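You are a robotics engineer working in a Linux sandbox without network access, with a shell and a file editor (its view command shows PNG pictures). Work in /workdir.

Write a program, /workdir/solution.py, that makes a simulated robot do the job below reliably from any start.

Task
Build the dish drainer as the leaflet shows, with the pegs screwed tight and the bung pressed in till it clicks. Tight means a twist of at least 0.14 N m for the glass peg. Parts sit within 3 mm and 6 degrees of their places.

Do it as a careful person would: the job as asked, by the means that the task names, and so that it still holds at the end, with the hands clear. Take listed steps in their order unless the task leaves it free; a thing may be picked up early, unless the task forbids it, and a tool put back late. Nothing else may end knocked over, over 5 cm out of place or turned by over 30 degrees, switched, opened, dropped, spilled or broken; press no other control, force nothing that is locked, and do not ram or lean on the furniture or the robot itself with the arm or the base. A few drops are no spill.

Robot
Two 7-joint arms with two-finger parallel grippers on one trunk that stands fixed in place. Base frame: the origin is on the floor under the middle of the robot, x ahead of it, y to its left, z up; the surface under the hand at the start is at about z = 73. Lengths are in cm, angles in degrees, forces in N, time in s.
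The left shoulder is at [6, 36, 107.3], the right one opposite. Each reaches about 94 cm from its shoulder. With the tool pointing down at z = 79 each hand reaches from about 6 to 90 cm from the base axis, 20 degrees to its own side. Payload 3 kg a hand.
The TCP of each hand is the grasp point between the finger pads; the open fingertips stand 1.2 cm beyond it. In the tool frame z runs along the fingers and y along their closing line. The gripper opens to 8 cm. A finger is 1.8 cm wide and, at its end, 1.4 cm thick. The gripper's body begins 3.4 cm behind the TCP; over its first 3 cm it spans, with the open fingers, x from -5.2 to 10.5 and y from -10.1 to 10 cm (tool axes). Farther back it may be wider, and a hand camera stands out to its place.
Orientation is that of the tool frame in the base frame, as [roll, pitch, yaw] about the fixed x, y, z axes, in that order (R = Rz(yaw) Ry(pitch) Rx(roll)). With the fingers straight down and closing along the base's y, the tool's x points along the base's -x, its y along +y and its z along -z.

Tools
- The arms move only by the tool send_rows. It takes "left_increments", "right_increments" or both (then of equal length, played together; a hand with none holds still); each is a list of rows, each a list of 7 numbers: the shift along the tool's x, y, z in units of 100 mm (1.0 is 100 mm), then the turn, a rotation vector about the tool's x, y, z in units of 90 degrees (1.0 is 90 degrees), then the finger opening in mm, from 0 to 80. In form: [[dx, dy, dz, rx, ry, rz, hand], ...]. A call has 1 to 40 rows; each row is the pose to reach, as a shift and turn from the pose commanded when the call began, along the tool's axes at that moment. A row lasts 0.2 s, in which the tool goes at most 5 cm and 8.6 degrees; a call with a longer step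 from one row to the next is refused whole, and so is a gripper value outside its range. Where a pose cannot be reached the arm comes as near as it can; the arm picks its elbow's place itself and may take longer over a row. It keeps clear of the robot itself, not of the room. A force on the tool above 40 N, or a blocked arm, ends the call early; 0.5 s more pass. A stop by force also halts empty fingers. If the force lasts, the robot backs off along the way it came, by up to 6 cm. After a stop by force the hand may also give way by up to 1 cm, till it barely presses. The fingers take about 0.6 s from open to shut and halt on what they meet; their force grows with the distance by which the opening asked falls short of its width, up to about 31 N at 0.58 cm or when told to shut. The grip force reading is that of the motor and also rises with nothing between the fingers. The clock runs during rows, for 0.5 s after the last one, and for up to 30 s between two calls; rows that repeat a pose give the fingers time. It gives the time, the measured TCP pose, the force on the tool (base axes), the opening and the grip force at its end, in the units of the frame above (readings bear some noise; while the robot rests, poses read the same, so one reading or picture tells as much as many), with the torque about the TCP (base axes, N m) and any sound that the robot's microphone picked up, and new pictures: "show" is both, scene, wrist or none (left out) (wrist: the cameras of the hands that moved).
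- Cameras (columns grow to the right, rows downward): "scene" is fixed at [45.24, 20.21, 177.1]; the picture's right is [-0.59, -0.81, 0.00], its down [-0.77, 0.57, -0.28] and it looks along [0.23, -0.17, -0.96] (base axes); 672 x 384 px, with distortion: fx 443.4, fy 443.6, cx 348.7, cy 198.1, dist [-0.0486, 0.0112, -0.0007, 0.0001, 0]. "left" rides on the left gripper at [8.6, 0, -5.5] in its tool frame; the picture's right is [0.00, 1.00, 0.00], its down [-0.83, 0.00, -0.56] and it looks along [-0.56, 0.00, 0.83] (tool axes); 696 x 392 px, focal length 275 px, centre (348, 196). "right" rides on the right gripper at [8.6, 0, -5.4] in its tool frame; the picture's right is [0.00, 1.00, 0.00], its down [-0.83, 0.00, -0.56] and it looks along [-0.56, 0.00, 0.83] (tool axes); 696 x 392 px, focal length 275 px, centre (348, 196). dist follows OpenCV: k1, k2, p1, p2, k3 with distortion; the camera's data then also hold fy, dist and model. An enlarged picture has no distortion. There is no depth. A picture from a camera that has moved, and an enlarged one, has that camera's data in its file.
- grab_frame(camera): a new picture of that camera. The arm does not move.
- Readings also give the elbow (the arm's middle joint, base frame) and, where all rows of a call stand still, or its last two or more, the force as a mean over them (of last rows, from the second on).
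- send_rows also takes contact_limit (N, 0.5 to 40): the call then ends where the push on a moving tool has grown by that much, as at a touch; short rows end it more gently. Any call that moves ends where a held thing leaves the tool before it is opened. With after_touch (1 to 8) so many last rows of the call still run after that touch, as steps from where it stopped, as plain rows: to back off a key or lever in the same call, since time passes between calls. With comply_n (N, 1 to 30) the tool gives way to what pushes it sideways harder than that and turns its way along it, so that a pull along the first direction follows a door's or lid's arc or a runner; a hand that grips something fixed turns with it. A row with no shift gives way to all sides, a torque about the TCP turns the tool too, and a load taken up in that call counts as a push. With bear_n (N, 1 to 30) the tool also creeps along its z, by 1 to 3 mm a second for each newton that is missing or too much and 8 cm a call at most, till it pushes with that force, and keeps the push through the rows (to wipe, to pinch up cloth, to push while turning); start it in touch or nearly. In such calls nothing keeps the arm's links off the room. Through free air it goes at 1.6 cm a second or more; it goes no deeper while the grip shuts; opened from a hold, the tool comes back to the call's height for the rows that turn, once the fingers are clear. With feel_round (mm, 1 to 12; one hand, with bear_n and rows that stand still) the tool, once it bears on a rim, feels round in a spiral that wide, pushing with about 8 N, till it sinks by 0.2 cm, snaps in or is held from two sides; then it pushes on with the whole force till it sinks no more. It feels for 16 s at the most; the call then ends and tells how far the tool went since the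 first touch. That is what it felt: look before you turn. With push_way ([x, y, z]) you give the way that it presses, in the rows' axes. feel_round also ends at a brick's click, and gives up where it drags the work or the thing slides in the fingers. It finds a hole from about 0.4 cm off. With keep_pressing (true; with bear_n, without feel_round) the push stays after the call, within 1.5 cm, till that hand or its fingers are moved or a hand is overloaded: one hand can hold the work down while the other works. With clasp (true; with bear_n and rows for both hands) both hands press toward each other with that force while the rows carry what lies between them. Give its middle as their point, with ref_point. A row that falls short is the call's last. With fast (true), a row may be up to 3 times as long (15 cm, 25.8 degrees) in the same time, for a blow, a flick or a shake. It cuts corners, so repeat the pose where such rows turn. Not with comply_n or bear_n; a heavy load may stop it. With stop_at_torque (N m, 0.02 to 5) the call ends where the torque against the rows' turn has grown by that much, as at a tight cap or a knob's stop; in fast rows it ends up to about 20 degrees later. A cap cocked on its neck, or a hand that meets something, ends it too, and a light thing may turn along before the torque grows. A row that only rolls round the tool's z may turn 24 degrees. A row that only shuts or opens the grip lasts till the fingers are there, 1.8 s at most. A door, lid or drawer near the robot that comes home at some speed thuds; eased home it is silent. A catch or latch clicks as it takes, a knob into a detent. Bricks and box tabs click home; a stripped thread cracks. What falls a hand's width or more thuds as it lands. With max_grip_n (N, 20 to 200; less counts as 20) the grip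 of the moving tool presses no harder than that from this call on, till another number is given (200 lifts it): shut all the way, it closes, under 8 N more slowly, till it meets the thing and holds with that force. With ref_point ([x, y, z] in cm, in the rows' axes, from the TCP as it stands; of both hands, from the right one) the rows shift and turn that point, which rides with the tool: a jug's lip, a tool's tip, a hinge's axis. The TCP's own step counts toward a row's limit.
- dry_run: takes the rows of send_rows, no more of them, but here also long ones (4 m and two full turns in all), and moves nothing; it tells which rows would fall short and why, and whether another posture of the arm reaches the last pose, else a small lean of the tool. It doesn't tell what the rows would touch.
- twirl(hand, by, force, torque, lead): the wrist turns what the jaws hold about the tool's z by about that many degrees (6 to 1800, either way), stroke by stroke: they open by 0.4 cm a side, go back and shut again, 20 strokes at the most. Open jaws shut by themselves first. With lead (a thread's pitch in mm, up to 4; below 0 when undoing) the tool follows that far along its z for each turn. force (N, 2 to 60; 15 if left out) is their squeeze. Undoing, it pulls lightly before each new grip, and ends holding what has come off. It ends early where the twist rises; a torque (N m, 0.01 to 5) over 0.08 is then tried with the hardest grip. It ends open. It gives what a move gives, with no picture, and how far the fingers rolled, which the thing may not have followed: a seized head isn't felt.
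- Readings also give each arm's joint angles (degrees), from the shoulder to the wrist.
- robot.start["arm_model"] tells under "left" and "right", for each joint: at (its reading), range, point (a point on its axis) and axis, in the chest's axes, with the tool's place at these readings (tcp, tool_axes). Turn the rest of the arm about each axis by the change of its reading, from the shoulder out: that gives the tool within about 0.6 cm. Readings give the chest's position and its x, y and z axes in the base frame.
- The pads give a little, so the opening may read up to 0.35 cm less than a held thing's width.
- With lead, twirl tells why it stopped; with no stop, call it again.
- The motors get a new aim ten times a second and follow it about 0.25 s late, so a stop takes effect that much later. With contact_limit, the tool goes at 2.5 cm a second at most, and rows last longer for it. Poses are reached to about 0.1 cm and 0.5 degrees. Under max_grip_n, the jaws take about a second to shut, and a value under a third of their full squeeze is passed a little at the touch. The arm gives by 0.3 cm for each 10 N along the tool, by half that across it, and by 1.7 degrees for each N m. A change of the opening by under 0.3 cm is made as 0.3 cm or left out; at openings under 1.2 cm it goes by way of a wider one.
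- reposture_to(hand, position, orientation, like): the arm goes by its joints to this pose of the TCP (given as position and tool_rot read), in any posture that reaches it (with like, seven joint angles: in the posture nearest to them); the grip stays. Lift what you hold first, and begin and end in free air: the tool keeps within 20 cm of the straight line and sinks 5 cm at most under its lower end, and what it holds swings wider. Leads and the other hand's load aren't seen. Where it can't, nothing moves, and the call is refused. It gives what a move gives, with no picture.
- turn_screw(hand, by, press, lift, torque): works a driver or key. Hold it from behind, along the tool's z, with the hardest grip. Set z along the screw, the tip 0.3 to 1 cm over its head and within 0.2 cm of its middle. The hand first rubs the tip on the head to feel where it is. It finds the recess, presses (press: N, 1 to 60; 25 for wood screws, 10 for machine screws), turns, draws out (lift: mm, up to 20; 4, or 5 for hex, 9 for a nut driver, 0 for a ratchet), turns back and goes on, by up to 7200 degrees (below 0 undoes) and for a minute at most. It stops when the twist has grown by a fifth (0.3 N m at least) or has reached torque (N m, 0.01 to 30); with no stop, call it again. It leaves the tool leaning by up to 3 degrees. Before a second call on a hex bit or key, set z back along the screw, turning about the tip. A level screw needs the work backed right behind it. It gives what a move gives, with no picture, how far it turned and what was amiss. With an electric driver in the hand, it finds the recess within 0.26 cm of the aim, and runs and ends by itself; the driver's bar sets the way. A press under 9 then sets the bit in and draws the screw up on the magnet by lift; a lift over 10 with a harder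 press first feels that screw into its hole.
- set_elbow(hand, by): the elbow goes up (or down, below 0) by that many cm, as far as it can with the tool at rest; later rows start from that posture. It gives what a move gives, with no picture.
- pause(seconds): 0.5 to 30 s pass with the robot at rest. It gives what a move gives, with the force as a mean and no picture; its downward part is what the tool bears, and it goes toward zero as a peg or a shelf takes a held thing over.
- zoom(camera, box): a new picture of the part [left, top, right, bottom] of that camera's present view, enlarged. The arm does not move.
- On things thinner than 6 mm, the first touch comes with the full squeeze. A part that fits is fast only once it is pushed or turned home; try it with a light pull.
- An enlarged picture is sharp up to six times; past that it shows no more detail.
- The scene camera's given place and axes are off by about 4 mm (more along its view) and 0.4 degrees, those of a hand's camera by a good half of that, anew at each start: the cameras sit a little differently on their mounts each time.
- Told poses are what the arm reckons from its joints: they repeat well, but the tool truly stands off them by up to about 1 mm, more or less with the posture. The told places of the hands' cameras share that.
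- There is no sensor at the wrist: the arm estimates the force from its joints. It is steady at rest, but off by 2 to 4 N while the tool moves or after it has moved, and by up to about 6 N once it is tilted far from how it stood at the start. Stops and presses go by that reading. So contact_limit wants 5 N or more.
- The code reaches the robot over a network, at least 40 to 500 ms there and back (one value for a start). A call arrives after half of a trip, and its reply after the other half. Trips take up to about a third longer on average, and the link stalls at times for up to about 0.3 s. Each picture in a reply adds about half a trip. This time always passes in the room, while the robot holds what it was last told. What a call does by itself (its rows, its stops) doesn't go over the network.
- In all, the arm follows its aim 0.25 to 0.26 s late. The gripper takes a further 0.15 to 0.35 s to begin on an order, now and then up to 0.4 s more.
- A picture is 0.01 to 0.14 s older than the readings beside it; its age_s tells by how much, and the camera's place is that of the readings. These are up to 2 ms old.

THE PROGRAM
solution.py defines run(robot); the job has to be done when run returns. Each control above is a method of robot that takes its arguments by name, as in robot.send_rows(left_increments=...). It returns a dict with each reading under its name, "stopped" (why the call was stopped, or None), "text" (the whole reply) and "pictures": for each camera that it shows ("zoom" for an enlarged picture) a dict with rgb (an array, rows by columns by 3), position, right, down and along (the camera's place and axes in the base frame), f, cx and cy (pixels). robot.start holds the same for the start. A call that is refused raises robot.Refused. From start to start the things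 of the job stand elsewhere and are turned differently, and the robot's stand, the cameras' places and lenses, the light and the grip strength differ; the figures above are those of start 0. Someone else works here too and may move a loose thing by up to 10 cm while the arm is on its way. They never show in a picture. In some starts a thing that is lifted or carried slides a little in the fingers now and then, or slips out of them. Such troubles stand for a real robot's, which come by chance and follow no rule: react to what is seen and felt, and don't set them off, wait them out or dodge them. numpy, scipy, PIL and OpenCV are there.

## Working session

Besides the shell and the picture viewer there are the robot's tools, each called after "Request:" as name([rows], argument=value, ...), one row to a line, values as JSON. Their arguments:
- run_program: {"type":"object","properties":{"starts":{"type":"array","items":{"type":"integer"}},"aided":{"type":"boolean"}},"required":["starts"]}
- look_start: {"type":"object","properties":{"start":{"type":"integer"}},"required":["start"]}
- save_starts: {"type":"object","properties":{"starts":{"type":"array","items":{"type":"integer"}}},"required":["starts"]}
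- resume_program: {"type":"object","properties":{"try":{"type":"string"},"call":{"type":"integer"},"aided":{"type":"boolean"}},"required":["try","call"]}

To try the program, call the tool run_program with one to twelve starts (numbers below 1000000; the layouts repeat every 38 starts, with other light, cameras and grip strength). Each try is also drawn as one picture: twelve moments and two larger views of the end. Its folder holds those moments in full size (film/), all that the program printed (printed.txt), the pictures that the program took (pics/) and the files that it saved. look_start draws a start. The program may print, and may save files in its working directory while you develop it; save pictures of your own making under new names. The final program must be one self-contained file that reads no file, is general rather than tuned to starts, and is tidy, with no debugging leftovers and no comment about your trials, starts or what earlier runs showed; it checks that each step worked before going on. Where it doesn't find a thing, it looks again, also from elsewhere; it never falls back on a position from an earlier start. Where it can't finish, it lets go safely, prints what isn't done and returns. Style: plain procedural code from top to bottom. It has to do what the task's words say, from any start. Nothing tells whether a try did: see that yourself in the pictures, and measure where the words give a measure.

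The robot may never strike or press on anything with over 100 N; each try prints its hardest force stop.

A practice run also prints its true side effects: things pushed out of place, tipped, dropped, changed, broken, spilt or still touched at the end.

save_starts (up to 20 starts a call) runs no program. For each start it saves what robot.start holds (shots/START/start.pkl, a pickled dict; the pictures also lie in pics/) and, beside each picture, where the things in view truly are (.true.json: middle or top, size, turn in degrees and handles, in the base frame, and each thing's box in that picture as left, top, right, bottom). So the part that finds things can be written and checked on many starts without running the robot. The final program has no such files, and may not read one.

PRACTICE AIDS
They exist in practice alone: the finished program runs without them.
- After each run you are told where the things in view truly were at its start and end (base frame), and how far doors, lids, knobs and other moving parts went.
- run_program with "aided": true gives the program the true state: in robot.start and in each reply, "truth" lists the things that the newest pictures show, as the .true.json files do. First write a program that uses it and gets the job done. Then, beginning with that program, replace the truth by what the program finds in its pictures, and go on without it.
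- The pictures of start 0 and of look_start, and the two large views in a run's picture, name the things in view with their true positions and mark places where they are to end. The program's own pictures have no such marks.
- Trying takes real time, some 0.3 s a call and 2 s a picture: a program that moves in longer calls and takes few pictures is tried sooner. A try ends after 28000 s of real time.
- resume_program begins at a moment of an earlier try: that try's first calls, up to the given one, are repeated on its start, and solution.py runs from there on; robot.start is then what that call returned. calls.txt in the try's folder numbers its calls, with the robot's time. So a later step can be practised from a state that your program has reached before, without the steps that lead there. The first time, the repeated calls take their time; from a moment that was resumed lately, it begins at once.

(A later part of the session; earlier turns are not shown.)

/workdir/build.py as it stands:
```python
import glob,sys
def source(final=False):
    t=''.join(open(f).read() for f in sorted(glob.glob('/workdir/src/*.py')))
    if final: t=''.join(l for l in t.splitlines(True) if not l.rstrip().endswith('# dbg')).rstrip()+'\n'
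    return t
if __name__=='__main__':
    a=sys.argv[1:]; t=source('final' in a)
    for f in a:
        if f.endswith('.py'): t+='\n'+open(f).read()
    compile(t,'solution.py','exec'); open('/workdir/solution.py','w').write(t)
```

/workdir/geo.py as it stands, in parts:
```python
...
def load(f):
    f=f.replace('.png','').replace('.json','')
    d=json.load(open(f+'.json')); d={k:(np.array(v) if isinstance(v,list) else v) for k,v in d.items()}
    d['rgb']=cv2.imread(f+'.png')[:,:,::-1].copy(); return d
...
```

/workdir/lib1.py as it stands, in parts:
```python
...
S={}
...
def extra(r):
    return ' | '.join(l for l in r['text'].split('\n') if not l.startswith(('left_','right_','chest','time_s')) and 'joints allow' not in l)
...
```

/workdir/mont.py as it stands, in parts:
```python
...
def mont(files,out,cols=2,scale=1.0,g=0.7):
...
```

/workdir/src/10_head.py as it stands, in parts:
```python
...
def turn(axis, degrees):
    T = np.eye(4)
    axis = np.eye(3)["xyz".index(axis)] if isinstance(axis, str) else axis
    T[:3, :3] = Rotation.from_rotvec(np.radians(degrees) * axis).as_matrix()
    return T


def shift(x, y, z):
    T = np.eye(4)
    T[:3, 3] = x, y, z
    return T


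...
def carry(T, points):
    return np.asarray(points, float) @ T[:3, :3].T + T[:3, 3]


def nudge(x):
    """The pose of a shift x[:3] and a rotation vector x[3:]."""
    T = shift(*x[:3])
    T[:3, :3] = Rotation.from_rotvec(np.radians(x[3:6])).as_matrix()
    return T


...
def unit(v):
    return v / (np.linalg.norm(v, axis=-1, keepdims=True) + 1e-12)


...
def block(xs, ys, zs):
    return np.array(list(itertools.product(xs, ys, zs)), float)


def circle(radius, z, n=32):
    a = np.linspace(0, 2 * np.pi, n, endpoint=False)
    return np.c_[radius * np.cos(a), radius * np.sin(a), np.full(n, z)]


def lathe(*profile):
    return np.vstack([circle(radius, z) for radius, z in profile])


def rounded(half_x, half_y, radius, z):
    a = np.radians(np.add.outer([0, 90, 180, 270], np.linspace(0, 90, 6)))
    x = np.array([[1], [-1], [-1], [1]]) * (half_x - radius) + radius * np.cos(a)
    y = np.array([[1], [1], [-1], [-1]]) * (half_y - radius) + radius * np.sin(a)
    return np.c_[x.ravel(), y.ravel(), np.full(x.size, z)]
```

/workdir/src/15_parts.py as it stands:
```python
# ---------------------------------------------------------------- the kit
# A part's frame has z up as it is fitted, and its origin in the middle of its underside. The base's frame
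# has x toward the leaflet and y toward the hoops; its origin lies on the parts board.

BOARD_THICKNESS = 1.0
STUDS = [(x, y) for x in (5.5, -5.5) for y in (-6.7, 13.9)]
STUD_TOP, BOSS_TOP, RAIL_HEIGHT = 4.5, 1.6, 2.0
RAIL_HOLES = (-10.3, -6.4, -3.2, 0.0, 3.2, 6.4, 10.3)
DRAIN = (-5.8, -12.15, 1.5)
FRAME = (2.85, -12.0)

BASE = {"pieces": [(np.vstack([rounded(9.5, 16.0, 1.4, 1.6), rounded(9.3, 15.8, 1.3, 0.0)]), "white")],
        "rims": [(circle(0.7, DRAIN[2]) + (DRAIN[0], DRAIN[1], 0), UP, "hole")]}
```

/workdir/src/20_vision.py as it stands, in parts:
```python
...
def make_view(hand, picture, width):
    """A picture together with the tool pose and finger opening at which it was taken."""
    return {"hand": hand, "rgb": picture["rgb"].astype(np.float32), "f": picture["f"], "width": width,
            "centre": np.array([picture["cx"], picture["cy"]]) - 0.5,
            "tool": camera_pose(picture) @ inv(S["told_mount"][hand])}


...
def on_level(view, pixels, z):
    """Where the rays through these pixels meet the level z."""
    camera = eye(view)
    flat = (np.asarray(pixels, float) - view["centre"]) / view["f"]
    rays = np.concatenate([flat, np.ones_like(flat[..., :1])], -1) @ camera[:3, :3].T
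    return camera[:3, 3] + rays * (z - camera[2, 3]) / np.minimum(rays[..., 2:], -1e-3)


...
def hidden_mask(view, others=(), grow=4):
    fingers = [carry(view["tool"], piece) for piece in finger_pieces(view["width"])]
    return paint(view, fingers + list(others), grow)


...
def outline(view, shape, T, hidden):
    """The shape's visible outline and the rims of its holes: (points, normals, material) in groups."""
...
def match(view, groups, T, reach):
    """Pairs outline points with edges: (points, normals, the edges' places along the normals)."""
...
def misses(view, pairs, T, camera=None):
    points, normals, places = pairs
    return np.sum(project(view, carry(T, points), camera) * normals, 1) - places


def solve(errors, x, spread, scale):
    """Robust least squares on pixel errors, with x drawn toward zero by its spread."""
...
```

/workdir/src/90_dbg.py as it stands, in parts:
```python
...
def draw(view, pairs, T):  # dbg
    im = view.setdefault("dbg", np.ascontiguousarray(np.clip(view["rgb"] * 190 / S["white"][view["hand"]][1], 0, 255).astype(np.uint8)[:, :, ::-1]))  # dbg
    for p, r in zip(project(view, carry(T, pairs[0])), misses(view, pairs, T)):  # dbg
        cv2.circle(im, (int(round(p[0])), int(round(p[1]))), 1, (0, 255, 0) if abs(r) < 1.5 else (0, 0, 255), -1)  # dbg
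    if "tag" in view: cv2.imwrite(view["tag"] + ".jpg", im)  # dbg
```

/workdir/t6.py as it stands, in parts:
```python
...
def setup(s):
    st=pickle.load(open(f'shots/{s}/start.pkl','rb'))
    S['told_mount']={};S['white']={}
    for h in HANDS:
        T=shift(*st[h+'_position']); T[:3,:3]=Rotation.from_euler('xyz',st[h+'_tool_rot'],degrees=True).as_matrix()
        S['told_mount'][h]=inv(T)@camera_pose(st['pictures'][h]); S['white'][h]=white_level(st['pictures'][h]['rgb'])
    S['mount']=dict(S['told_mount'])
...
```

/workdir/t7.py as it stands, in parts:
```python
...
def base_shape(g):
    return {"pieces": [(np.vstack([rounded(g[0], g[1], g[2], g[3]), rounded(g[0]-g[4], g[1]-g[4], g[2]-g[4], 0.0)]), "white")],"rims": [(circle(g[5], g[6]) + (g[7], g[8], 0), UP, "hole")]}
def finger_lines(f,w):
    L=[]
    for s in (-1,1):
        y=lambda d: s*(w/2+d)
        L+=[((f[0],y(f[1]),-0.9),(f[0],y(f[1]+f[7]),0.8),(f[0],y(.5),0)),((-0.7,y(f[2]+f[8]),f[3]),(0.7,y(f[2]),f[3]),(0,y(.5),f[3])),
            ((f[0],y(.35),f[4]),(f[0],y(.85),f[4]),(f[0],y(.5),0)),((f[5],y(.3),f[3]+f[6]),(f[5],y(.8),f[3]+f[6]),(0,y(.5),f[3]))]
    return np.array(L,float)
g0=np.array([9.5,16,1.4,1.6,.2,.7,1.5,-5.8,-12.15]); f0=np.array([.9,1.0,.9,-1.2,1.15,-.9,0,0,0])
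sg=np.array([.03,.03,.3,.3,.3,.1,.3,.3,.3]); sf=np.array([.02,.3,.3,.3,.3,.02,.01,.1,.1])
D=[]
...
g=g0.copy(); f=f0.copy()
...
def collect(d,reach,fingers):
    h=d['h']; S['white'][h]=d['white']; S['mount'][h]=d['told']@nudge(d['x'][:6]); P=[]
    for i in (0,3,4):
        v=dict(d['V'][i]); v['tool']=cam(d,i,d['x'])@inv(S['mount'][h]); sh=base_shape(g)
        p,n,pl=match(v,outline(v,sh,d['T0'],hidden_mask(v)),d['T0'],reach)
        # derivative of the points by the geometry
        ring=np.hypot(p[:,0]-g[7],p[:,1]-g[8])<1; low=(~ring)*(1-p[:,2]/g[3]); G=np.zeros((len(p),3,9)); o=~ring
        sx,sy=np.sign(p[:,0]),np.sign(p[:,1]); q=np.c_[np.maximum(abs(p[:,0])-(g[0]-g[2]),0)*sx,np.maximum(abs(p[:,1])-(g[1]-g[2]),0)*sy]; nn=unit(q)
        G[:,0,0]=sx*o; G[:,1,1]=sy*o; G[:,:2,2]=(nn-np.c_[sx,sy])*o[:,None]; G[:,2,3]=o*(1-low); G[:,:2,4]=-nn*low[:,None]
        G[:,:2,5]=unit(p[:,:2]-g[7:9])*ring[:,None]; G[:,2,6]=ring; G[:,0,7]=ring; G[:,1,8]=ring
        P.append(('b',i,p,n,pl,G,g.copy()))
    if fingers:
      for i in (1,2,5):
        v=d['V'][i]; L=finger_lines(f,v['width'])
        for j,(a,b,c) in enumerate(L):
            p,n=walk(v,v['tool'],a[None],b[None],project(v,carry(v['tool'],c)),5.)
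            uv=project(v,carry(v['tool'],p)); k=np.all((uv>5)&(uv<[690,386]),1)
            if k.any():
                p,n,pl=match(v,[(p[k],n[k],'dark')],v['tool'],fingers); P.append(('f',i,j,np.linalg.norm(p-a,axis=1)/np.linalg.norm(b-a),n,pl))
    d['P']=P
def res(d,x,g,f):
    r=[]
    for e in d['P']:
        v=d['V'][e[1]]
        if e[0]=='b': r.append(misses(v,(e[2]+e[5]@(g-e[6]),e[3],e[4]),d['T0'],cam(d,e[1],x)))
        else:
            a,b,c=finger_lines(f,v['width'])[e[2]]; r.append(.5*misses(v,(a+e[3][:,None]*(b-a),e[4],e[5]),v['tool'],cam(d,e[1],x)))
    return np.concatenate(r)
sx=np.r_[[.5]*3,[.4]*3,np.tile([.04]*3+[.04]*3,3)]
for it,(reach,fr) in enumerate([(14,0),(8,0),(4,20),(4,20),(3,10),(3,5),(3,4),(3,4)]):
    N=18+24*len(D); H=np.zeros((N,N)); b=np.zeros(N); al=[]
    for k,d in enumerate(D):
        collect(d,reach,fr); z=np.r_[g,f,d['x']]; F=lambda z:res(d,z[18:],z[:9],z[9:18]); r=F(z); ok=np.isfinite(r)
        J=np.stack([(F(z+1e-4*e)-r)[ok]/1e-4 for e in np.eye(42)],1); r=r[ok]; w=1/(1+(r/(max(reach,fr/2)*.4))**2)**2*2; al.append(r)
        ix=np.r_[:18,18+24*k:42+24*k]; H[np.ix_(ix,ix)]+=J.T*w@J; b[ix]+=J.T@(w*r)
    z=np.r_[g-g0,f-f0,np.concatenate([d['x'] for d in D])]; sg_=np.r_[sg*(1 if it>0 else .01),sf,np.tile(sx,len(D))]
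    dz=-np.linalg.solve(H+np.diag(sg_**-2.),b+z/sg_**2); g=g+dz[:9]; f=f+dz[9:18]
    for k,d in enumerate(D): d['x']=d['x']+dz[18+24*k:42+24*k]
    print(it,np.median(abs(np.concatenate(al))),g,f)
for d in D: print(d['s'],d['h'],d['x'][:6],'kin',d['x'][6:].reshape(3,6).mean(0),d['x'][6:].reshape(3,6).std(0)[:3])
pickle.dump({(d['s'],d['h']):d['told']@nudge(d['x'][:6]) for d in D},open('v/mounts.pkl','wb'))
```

```bash
cd /workdir; python3 - <<'EOF'
t=open('t7.py').read()
t=t.replace('rounded(g[0]-g[4], g[1]-g[4], g[2]-g[4], 0.0)','rounded(g[0]-g[4], g[1]-g[4], g[2]-g[4], g[9])')
t=t.replace('-5.8,-12.15]);','-5.8,-12.15,.3,.35,10.3,3.2,0,0,0]);').replace('.1,.3,.3,.3]);','.1,.3,.3,.3,.3,.1,.1,.1,.1,.1,.1]);')
t=t.replace("low=(~ring)*(1-p[:,2]/g[3]); G=np.zeros((len(p),3,9))","low=(~ring)*(1-(p[:,2]-g[9])/(g[3]-g[9])); G=np.zeros((len(p),3,16)); G[:,2,9]=low")
t=t.replace("        P.append(('b',i,p,n,pl,G,g.copy()))\n","""        P.append(('b',i,p,n,pl,G,g.copy()))
        for y in {0:[-21.2],3:[-21.2,-27],4:[-21.2],6:[-21.2,-27],7:[-27],8:[-21.2],13:[-27],16:[-21.2,-27]}[d['s']]:
            if reach>4 or h=='left': continue
            for k,hx in enumerate([-g[11],-2*g[12],-g[12],0,g[12],2*g[12],g[11]]):
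                sh={'pieces':[],'rims':[(circle(g[10],2.)+(1+hx,y,0),UP,'hole')]}
                p,n,pl=match(v,outline(v,sh,d['T0'],hidden_mask(v)),d['T0'],reach)
                if len(p):
                    G=np.zeros((len(p),3,16)); G[:,:2,10]=unit(p[:,:2]-(1+hx,y)); G[:,0,11]=[-1,0,0,0,0,0,1][k]; G[:,0,12]=[0,-2,-1,0,1,2,0][k]
                    P.append(('b',i,p,n,pl,G,g.copy()))
            sh={'pieces':[(block((-10.5-g[13],12.5+g[13]),(y-1.1-g[14],y+1.1+g[14]),(g[15],2)),'wood')]}
            p,n,pl=match(v,outline(v,sh,d['T0'],hidden_mask(v)),d['T0'],reach)
            if len(p):
                G=np.zeros((len(p),3,16)); G[:,0,13]=(p[:,0]-1)/11.5; G[:,1,14]=(p[:,1]-y)/1.1; G[:,2,15]=(2-p[:,2])/2
                P.append(('b',i,p,n,pl,G,g.copy()))
""")
t=t.replace("N=18+24","N=25+24").replace("res(d,z[18:],z[:9],z[9:18])","res(d,z[25:],z[:16],z[16:25])").replace("np.eye(42)","np.eye(49)").replace("np.r_[:18,18+24*k:42+24*k]","np.r_[:25,25+24*k:49+24*k]").replace("g=g+dz[:9]; f=f+dz[9:18]","g=g+dz[:16]; f=f+dz[16:25]").replace("dz[18+24*k:42+24*k]","dz[25+24*k:49+24*k]")
t=t.replace("f0=np.array([.9,1.0,.9,-1.2,1.15,","f0=np.array([.9,.94,.9,-1.3,1.05,").replace("[(14,0),(8,0),(4,20),(4,20),(3,10),(3,5),(3,4),(3,4)]","[(14,0),(8,0),(4,0),(4,0),(4,20),(4,20),(3,10),(3,10),(3,5),(3,4),(3,4)]")
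t=t.replace("    print(it,","    if it>7: print(it,").replace("for d in D: print(d['s'],d['h'],d['x'][:6],'kin',d['x'][6:].reshape(3,6).mean(0),d['x'][6:].reshape(3,6).std(0)[:3])","X=np.array([d['x'][:6] for d in D]); print(X.mean(0),X.std(0))")
t+="""
ims=[]
for d in (D[1],D[2]):
  S['white'][d['h']]=d['white']; S['mount'][d['h']]=d['told']@nudge(d['x'][:6])
  for e in d['P']:
    if e[0]=='f':
        v=d['V'][e[1]]; a,b,c=finger_lines(f,v['width'])[e[2]]; draw(v,(a+e[3][:,None]*(b-a),e[4],e[5]),v['tool'])
  ims+=[d['V'][1]['dbg'],d['V'][5]['dbg']]
mont.mont(ims,'v/a.png',2,.9,0)
"""
open('t7.py','w').write(t)
EOF
time python3 t7.py
```

```text
8 0.08625654131182614 [  9.497  15.995   1.377   1.728  -0.007   0.721   1.564  -5.808 -12.188   0.52    0.32   10.297   3.198  -0.004   0.008   0.001] [ 0.879  0.937  0.495 -1.02   0.963 -0.903 -0.001  0.002  0.348]
9 0.08475802093735751 [  9.497  15.995   1.377   1.728  -0.007   0.721   1.564  -5.808 -12.188   0.519   0.32   10.297   3.198  -0.004   0.008   0.001] [ 0.879  0.937  0.496 -1.018  0.963 -0.903 -0.001  0.002  0.341]
10 0.08428653702127775 [  9.497  15.995   1.377   1.728  -0.007   0.721   1.564  -5.808 -12.188   0.518   0.32   10.297   3.198  -0.004   0.008   0.001] [ 0.879  0.937  0.497 -1.018  0.963 -0.903 -0.001  0.002  0.335]
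[-0.041  0.006  0.065  0.025 -0.031  0.029] [0.117 0.135 0.33  0.103 0.122 0.158]
real	0m21.910s
user	0m33.970s
sys	0m0.593s
```

View /workdir/v/a.png

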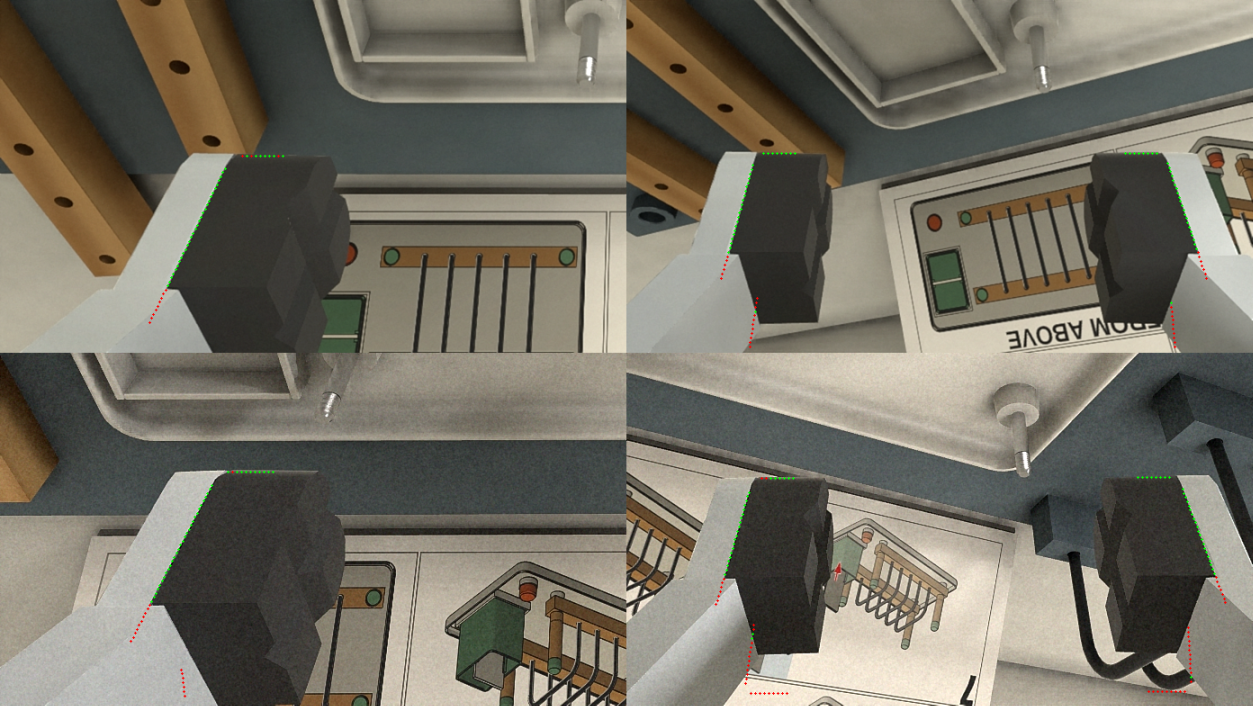

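```bash
cd /workdir; sed -i 's/y(f\[1\]),-0.9)/y(f[1]),-0.3)/; s/y(f\[1\]+f\[7\]),0.8)/y(f[1]+f[7]),0.7)/; s/f0=np.array(\[.9,.94,.9,-1.3,1.05,/f0=np.array([.88,.94,.86,-.45,.96,/; s/g0=np.array(\[.*\]); f0/g0=np.array([9.5,16,1.38,1.73,0,.72,1.56,-5.8,-12.2,.52,.32,10.3,3.2,0,0,0]); f0/; s/y(.3),f\[3\]+f\[6\]/y(.35),f[3]+f[6]/; s/y(.8),f\[3\]+f\[6\]/y(.75),f[3]+f[6]/; s/if it>7/if it>9/' t7.py; python3 t7.py; python3 -c "
import cv2; im=cv2.imread('v/a.png'); cv2.imwrite('v/a.png',im[100:353])"
```

```text
10 0.0892068520187479 [  9.494  15.993   1.376   1.735  -0.008   0.721   1.57   -5.806 -12.187   0.531   0.32   10.295   3.197  -0.006   0.008   0.001] [ 0.865  0.94   0.8   -0.577  0.964 -0.852  0.021  0.002 -0.002]
[-0.041  0.018  0.069  0.034 -0.03   0.031] [0.117 0.137 0.333 0.102 0.125 0.153]
```

View /workdir/v/a.png

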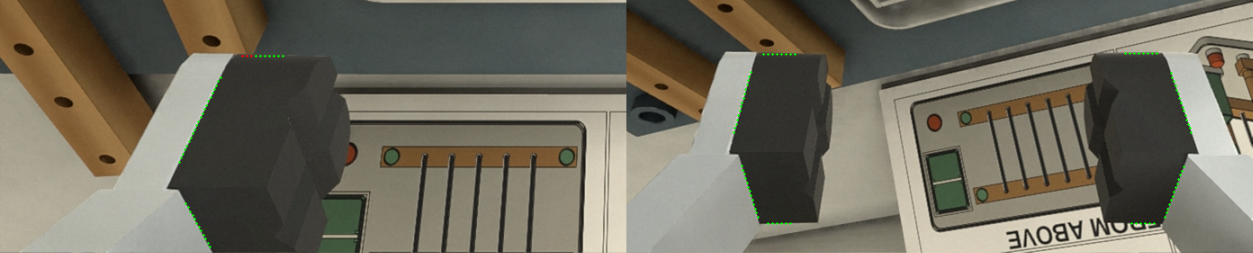

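```bash
cd /workdir
python3 - <<'EOF'
t=open('/workdir/src/15_parts.py').read()
t=t[:t.index('BASE = ')].replace('(-5.8, -12.15, 1.5)','(-5.8, -12.2, 1.57)')+'''BASE = {"pieces": [(np.vstack([rounded(9.5, 16.0, 1.38, z) for z in (0.53, 1.73)]), "white")],
        "rims": [(circle(0.72, DRAIN[2]) + (DRAIN[0], DRAIN[1], 0), UP, "hole")]}


'''
open('/workdir/src/15_parts.py','w').write(t)
EOF
cat > t8.py <<'EOF'
from t6 import *
M=pickle.load(open('v/mounts.pkl','rb'))
def use(s): setup(s); S['mount']={h:M[s,h] for h in HANDS}
def V(run,k,h,w=8.): return make_view(h,geo.load(glob.glob(f'runs/{run}/pics/{k:03d}_*.png')[0]),w)
def pfit(make,p0,sp,T,vs,reaches=(10,6,4,3,3),others=()):
    p=np.array(p0,float); sp=np.array(sp,float)
    for reach in reaches:
        sh=make(p); allv=lambda s:np.vstack([c for c,_ in s['pieces']]+[r[0] for r in s.get('rims',())]); A=allv(sh)
        G=np.stack([(allv(make(p+1e-3*e))-A)/1e-3 for e in np.eye(len(p))],-1); P=[]
        for v in vs:
            pts,n,pl=match(v,outline(v,sh,T,hidden_mask(v,others)),T,reach)
            d=np.linalg.norm(pts[:,None]-A,axis=2)+1e-6; i=np.argsort(d,1)[:,0]
            # second corner: the one for which the point lies on the segment
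            e=d+d[np.arange(len(i)),i][:,None]-np.linalg.norm(A[i][:,None]-A,axis=2); e[np.arange(len(i)),i]=9; j=np.argmin(e+1e-4*d,1)
            a=(d[np.arange(len(i)),i]/(d[np.arange(len(i)),i]+d[np.arange(len(i)),j]))[:,None,None]
            P.append((pts,n,pl,G[i]*(1-a)+G[j]*a))
        base=p-np.array(p0)
        err=lambda x:np.concatenate([misses(v,(q[0]+q[3]@(x-base),q[1],q[2]),T) for v,q in zip(vs,P)])
        x=solve(err,base,sp,reach*.4); p=np.array(p0)+x
    for v,q in zip(vs,P): draw(v,(q[0]+q[3]@(x-base),q[1],q[2]),T)
    return p,round(float(np.nanmedian(abs(err(x)))),2)
if __name__=='__main__':
    use(0); T0=shift(71.5,-1.5,74)
    R={k:V('003_start0',k,'right') for k in (5,7,9,12,14)}; L={k:V('003_start0',k,'left') for k in (22,24,26,29,31,34)}
    for k,v in list(R.items())+list(L.items()):
        if k in (31,26,34): continue
        T,q=fit(BASE,T0,[v],[.1,.1,.1,.03,.03,.05],.3); v['tool']=T0@inv(T)@v['tool']; v.pop('dbg')
    stud=lambda p:{'pieces':[(lathe((p[2],2.3),(p[2],3.5))+(p[0],p[1],0),'hole')]}
    for xy,vs in [((-5.5,-6.7),[R[9],R[12],R[14]]),((5.5,-6.7),[R[12],R[14],R[9]]),((-5.5,13.9),[L[29],L[34]])]:
        print('stud',pfit(stud,[*xy,.28],[.2,.2,.1],T0,vs,(5,4,3,3)))
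    def hoop(p):
        x0,y0,half,top,bend,r=p; a=np.radians(np.linspace(0,90,7))
        path=[(half,2.2,0)]+[(half-bend+bend*np.cos(t),top-bend+bend*np.sin(t),t) for t in a]
        path=path+[(-x,z,np.pi-t) for x,z,t in path[::-1]]
        c=circle(r,0,16); rings=[np.c_[x0+x+c[:,0]*np.cos(t),y0+c[:,1],z+c[:,0]*np.sin(t)] for x,z,t in path]
        return {'pieces':[(np.vstack(rings[i:i+2]),'dark') for i in range(len(rings)-1)]}
    for y in (21.6,24.8,34.4): print('hoop',pfit(hoop,[8,y,5.5,8.9,2,.3],[.2,.2,.2,.3,1,.1],T0,[L[24],L[26]],(12,8,6,4,3,3)))
    hold=lambda p:{'pieces':[(carry(shift(p[0],p[1],0)@turn('z',p[2]),np.vstack([rounded(p[3],p[4],p[5],p[6]),rounded(p[7],p[8],p[5],0)])),'green')]}
    print('holder',pfit(hold,[-10.2,33.6,-29,2.8,4.2,.5,9,2.8,4.2],[.2,.2,2,.1,.1,.3,.05,.2,.2],T0,[L[31],L[34],L[29]]))
    div=lambda p:{'pieces':[(carry(shift(p[0],p[1],0)@turn('y',p[2]),block((-.2,.2),(-p[3],p[3]),(0,10.4))),'white')]}
    a=V('004_start0',16,'right'); b=V('004_start0',18,'right')
    bung=lambda p:{'pieces':[(lathe((p[2],p[3]),(p[2],p[4]),(p[5],p[8]))+(p[0],p[1],0),'orange'),(lathe((p[6],0),(p[7],p[3]))+(p[0],p[1],0),'orange')]}
    print('bung',pfit(bung,[3.9,-37.2,1.2,.8,2.,1.05,.6,.7,2.2],[.2,.2,.1,.3,.2,.1,.2,.05,.02],T0,[a,b],(14,10,6,4,3)))
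    peg=lambda p:{'pieces':[(lathe((p[2],0),(p[2],p[3]))+(p[0],p[1],0),'wood'),(lathe((p[4],p[3]),(p[4],p[5]),(p[6],p[7]))+(p[0],p[1],0),'mint')]}
    for k in (0,1): print('peg',pfit(peg,[-10.5+5.8*k,-33.5,.9,7.2,.95,8.3,.8,8.6],[.1,.1,.1,.1,.1,.3,.2,.02],T0,[b]))
    for k,pts in [(31,[(332,101),(343,101),(360,101),(371,101),(350,93),(350,275),(333,270),(343,270),(358,270),(369,270),(337,115),(337,250)])]:
        print(carry(inv(T0@shift(-10.2,33.6,0)@turn('z',-29)),on_level(L[31],pts,82.6))[:,:2].T)
    v=R[7]; print('frame',(on_level(v,[(262,178),(372,178),(374,331),(268,331),(257,173),(378,173),(380,338),(263,338)],75.73)-T0[:3,3])[:,:2].T)
    mont.mont([R[9]['dbg'],L[26]['dbg'],L[34]['dbg'],a['dbg'],b['dbg'],L[24]['dbg']],'v/a.png',3,.75,0)
EOF
python3 t8.py
```

```text
stud (array([-5.468, -6.764,  0.295]), 0.35)
stud (array([ 5.331, -6.909,  0.295]), 0.11)
stud (array([-5.554, 13.81 ,  0.289]), 0.05)
hoop (array([ 7.991, 21.636,  5.514,  8.623,  1.983,  0.282]), 0.3)
hoop (array([ 8.007, 24.843,  5.505,  8.639,  2.008,  0.282]), 0.37)
hoop (array([ 8.016, 34.471,  5.487,  8.659,  2.015,  0.287]), 0.35)
holder (array([-10.151,  33.635, -29.086,   2.733,   4.217,   0.31 ,   8.822,   2.832,   4.04 ]), 0.36)
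bung (array([  3.975, -37.077,   1.204,   0.772,   1.992,   1.054,   0.626,   0.7  ,   2.199]), 0.16)
peg (array([-10.526, -33.469,   0.894,   7.217,   0.916,   8.286,   0.79 ,   8.597]), 0.16)
peg (array([ -4.603, -33.325,   0.909,   7.223,   0.949,   8.216,   0.637,   8.59 ]), 0.31)
[[-2.357 -2.359 -2.361 -2.363 -2.582  2.474  2.337  2.336  2.334  2.332 -1.969  1.781]
 [-0.458 -0.152  0.32   0.625  0.041  0.067 -0.406 -0.128  0.289  0.594 -0.317 -0.297]]
frame [[ -1.49   -1.485   7.026   7.03   -1.76   -1.754   7.429   7.434]
 [-14.89   -9.055  -9.097 -14.911 -15.144  -8.733  -8.775 -15.202]]
```

View /workdir/v/a.png

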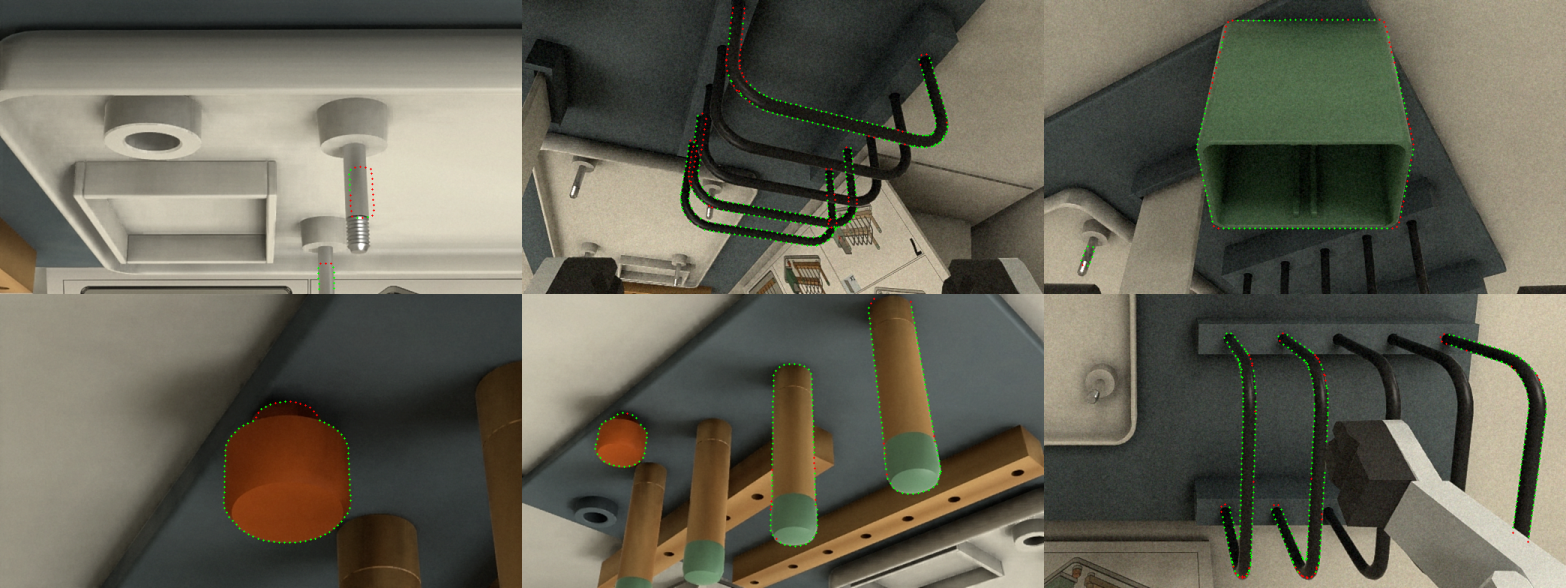

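```bash
cd /workdir && ls && wc -l src/*.py && cat build.py
```

```text
build.py
e1.py
e2.py
e3.py
e4.py
geo.py
lib0.py
lib1.py
mont.py
pics
runs
shots
solution.py
src
start0
t1.py
t2.py
t3.py
t4.py
t5.py
t6.py
t7.py
t8.py
v
   93 src/10_head.py
   15 src/15_parts.py
  236 src/20_vision.py
    9 src/90_dbg.py
  353 total
import glob,sys
def source(final=False):
    t=''.join(open(f).read() for f in sorted(glob.glob('/workdir/src/*.py')))
    if final: t=''.join(l for l in t.splitlines(True) if not l.rstrip().endswith('# dbg')).rstrip()+'\n'
    return t
if __name__=='__main__':
    a=sys.argv[1:]; t=source('final' in a)
    for f in a:
        if f.endswith('.py'): t+='\n'+open(f).read()
    compile(t,'solution.py','exec'); open('/workdir/solution.py','w').write(t)
```

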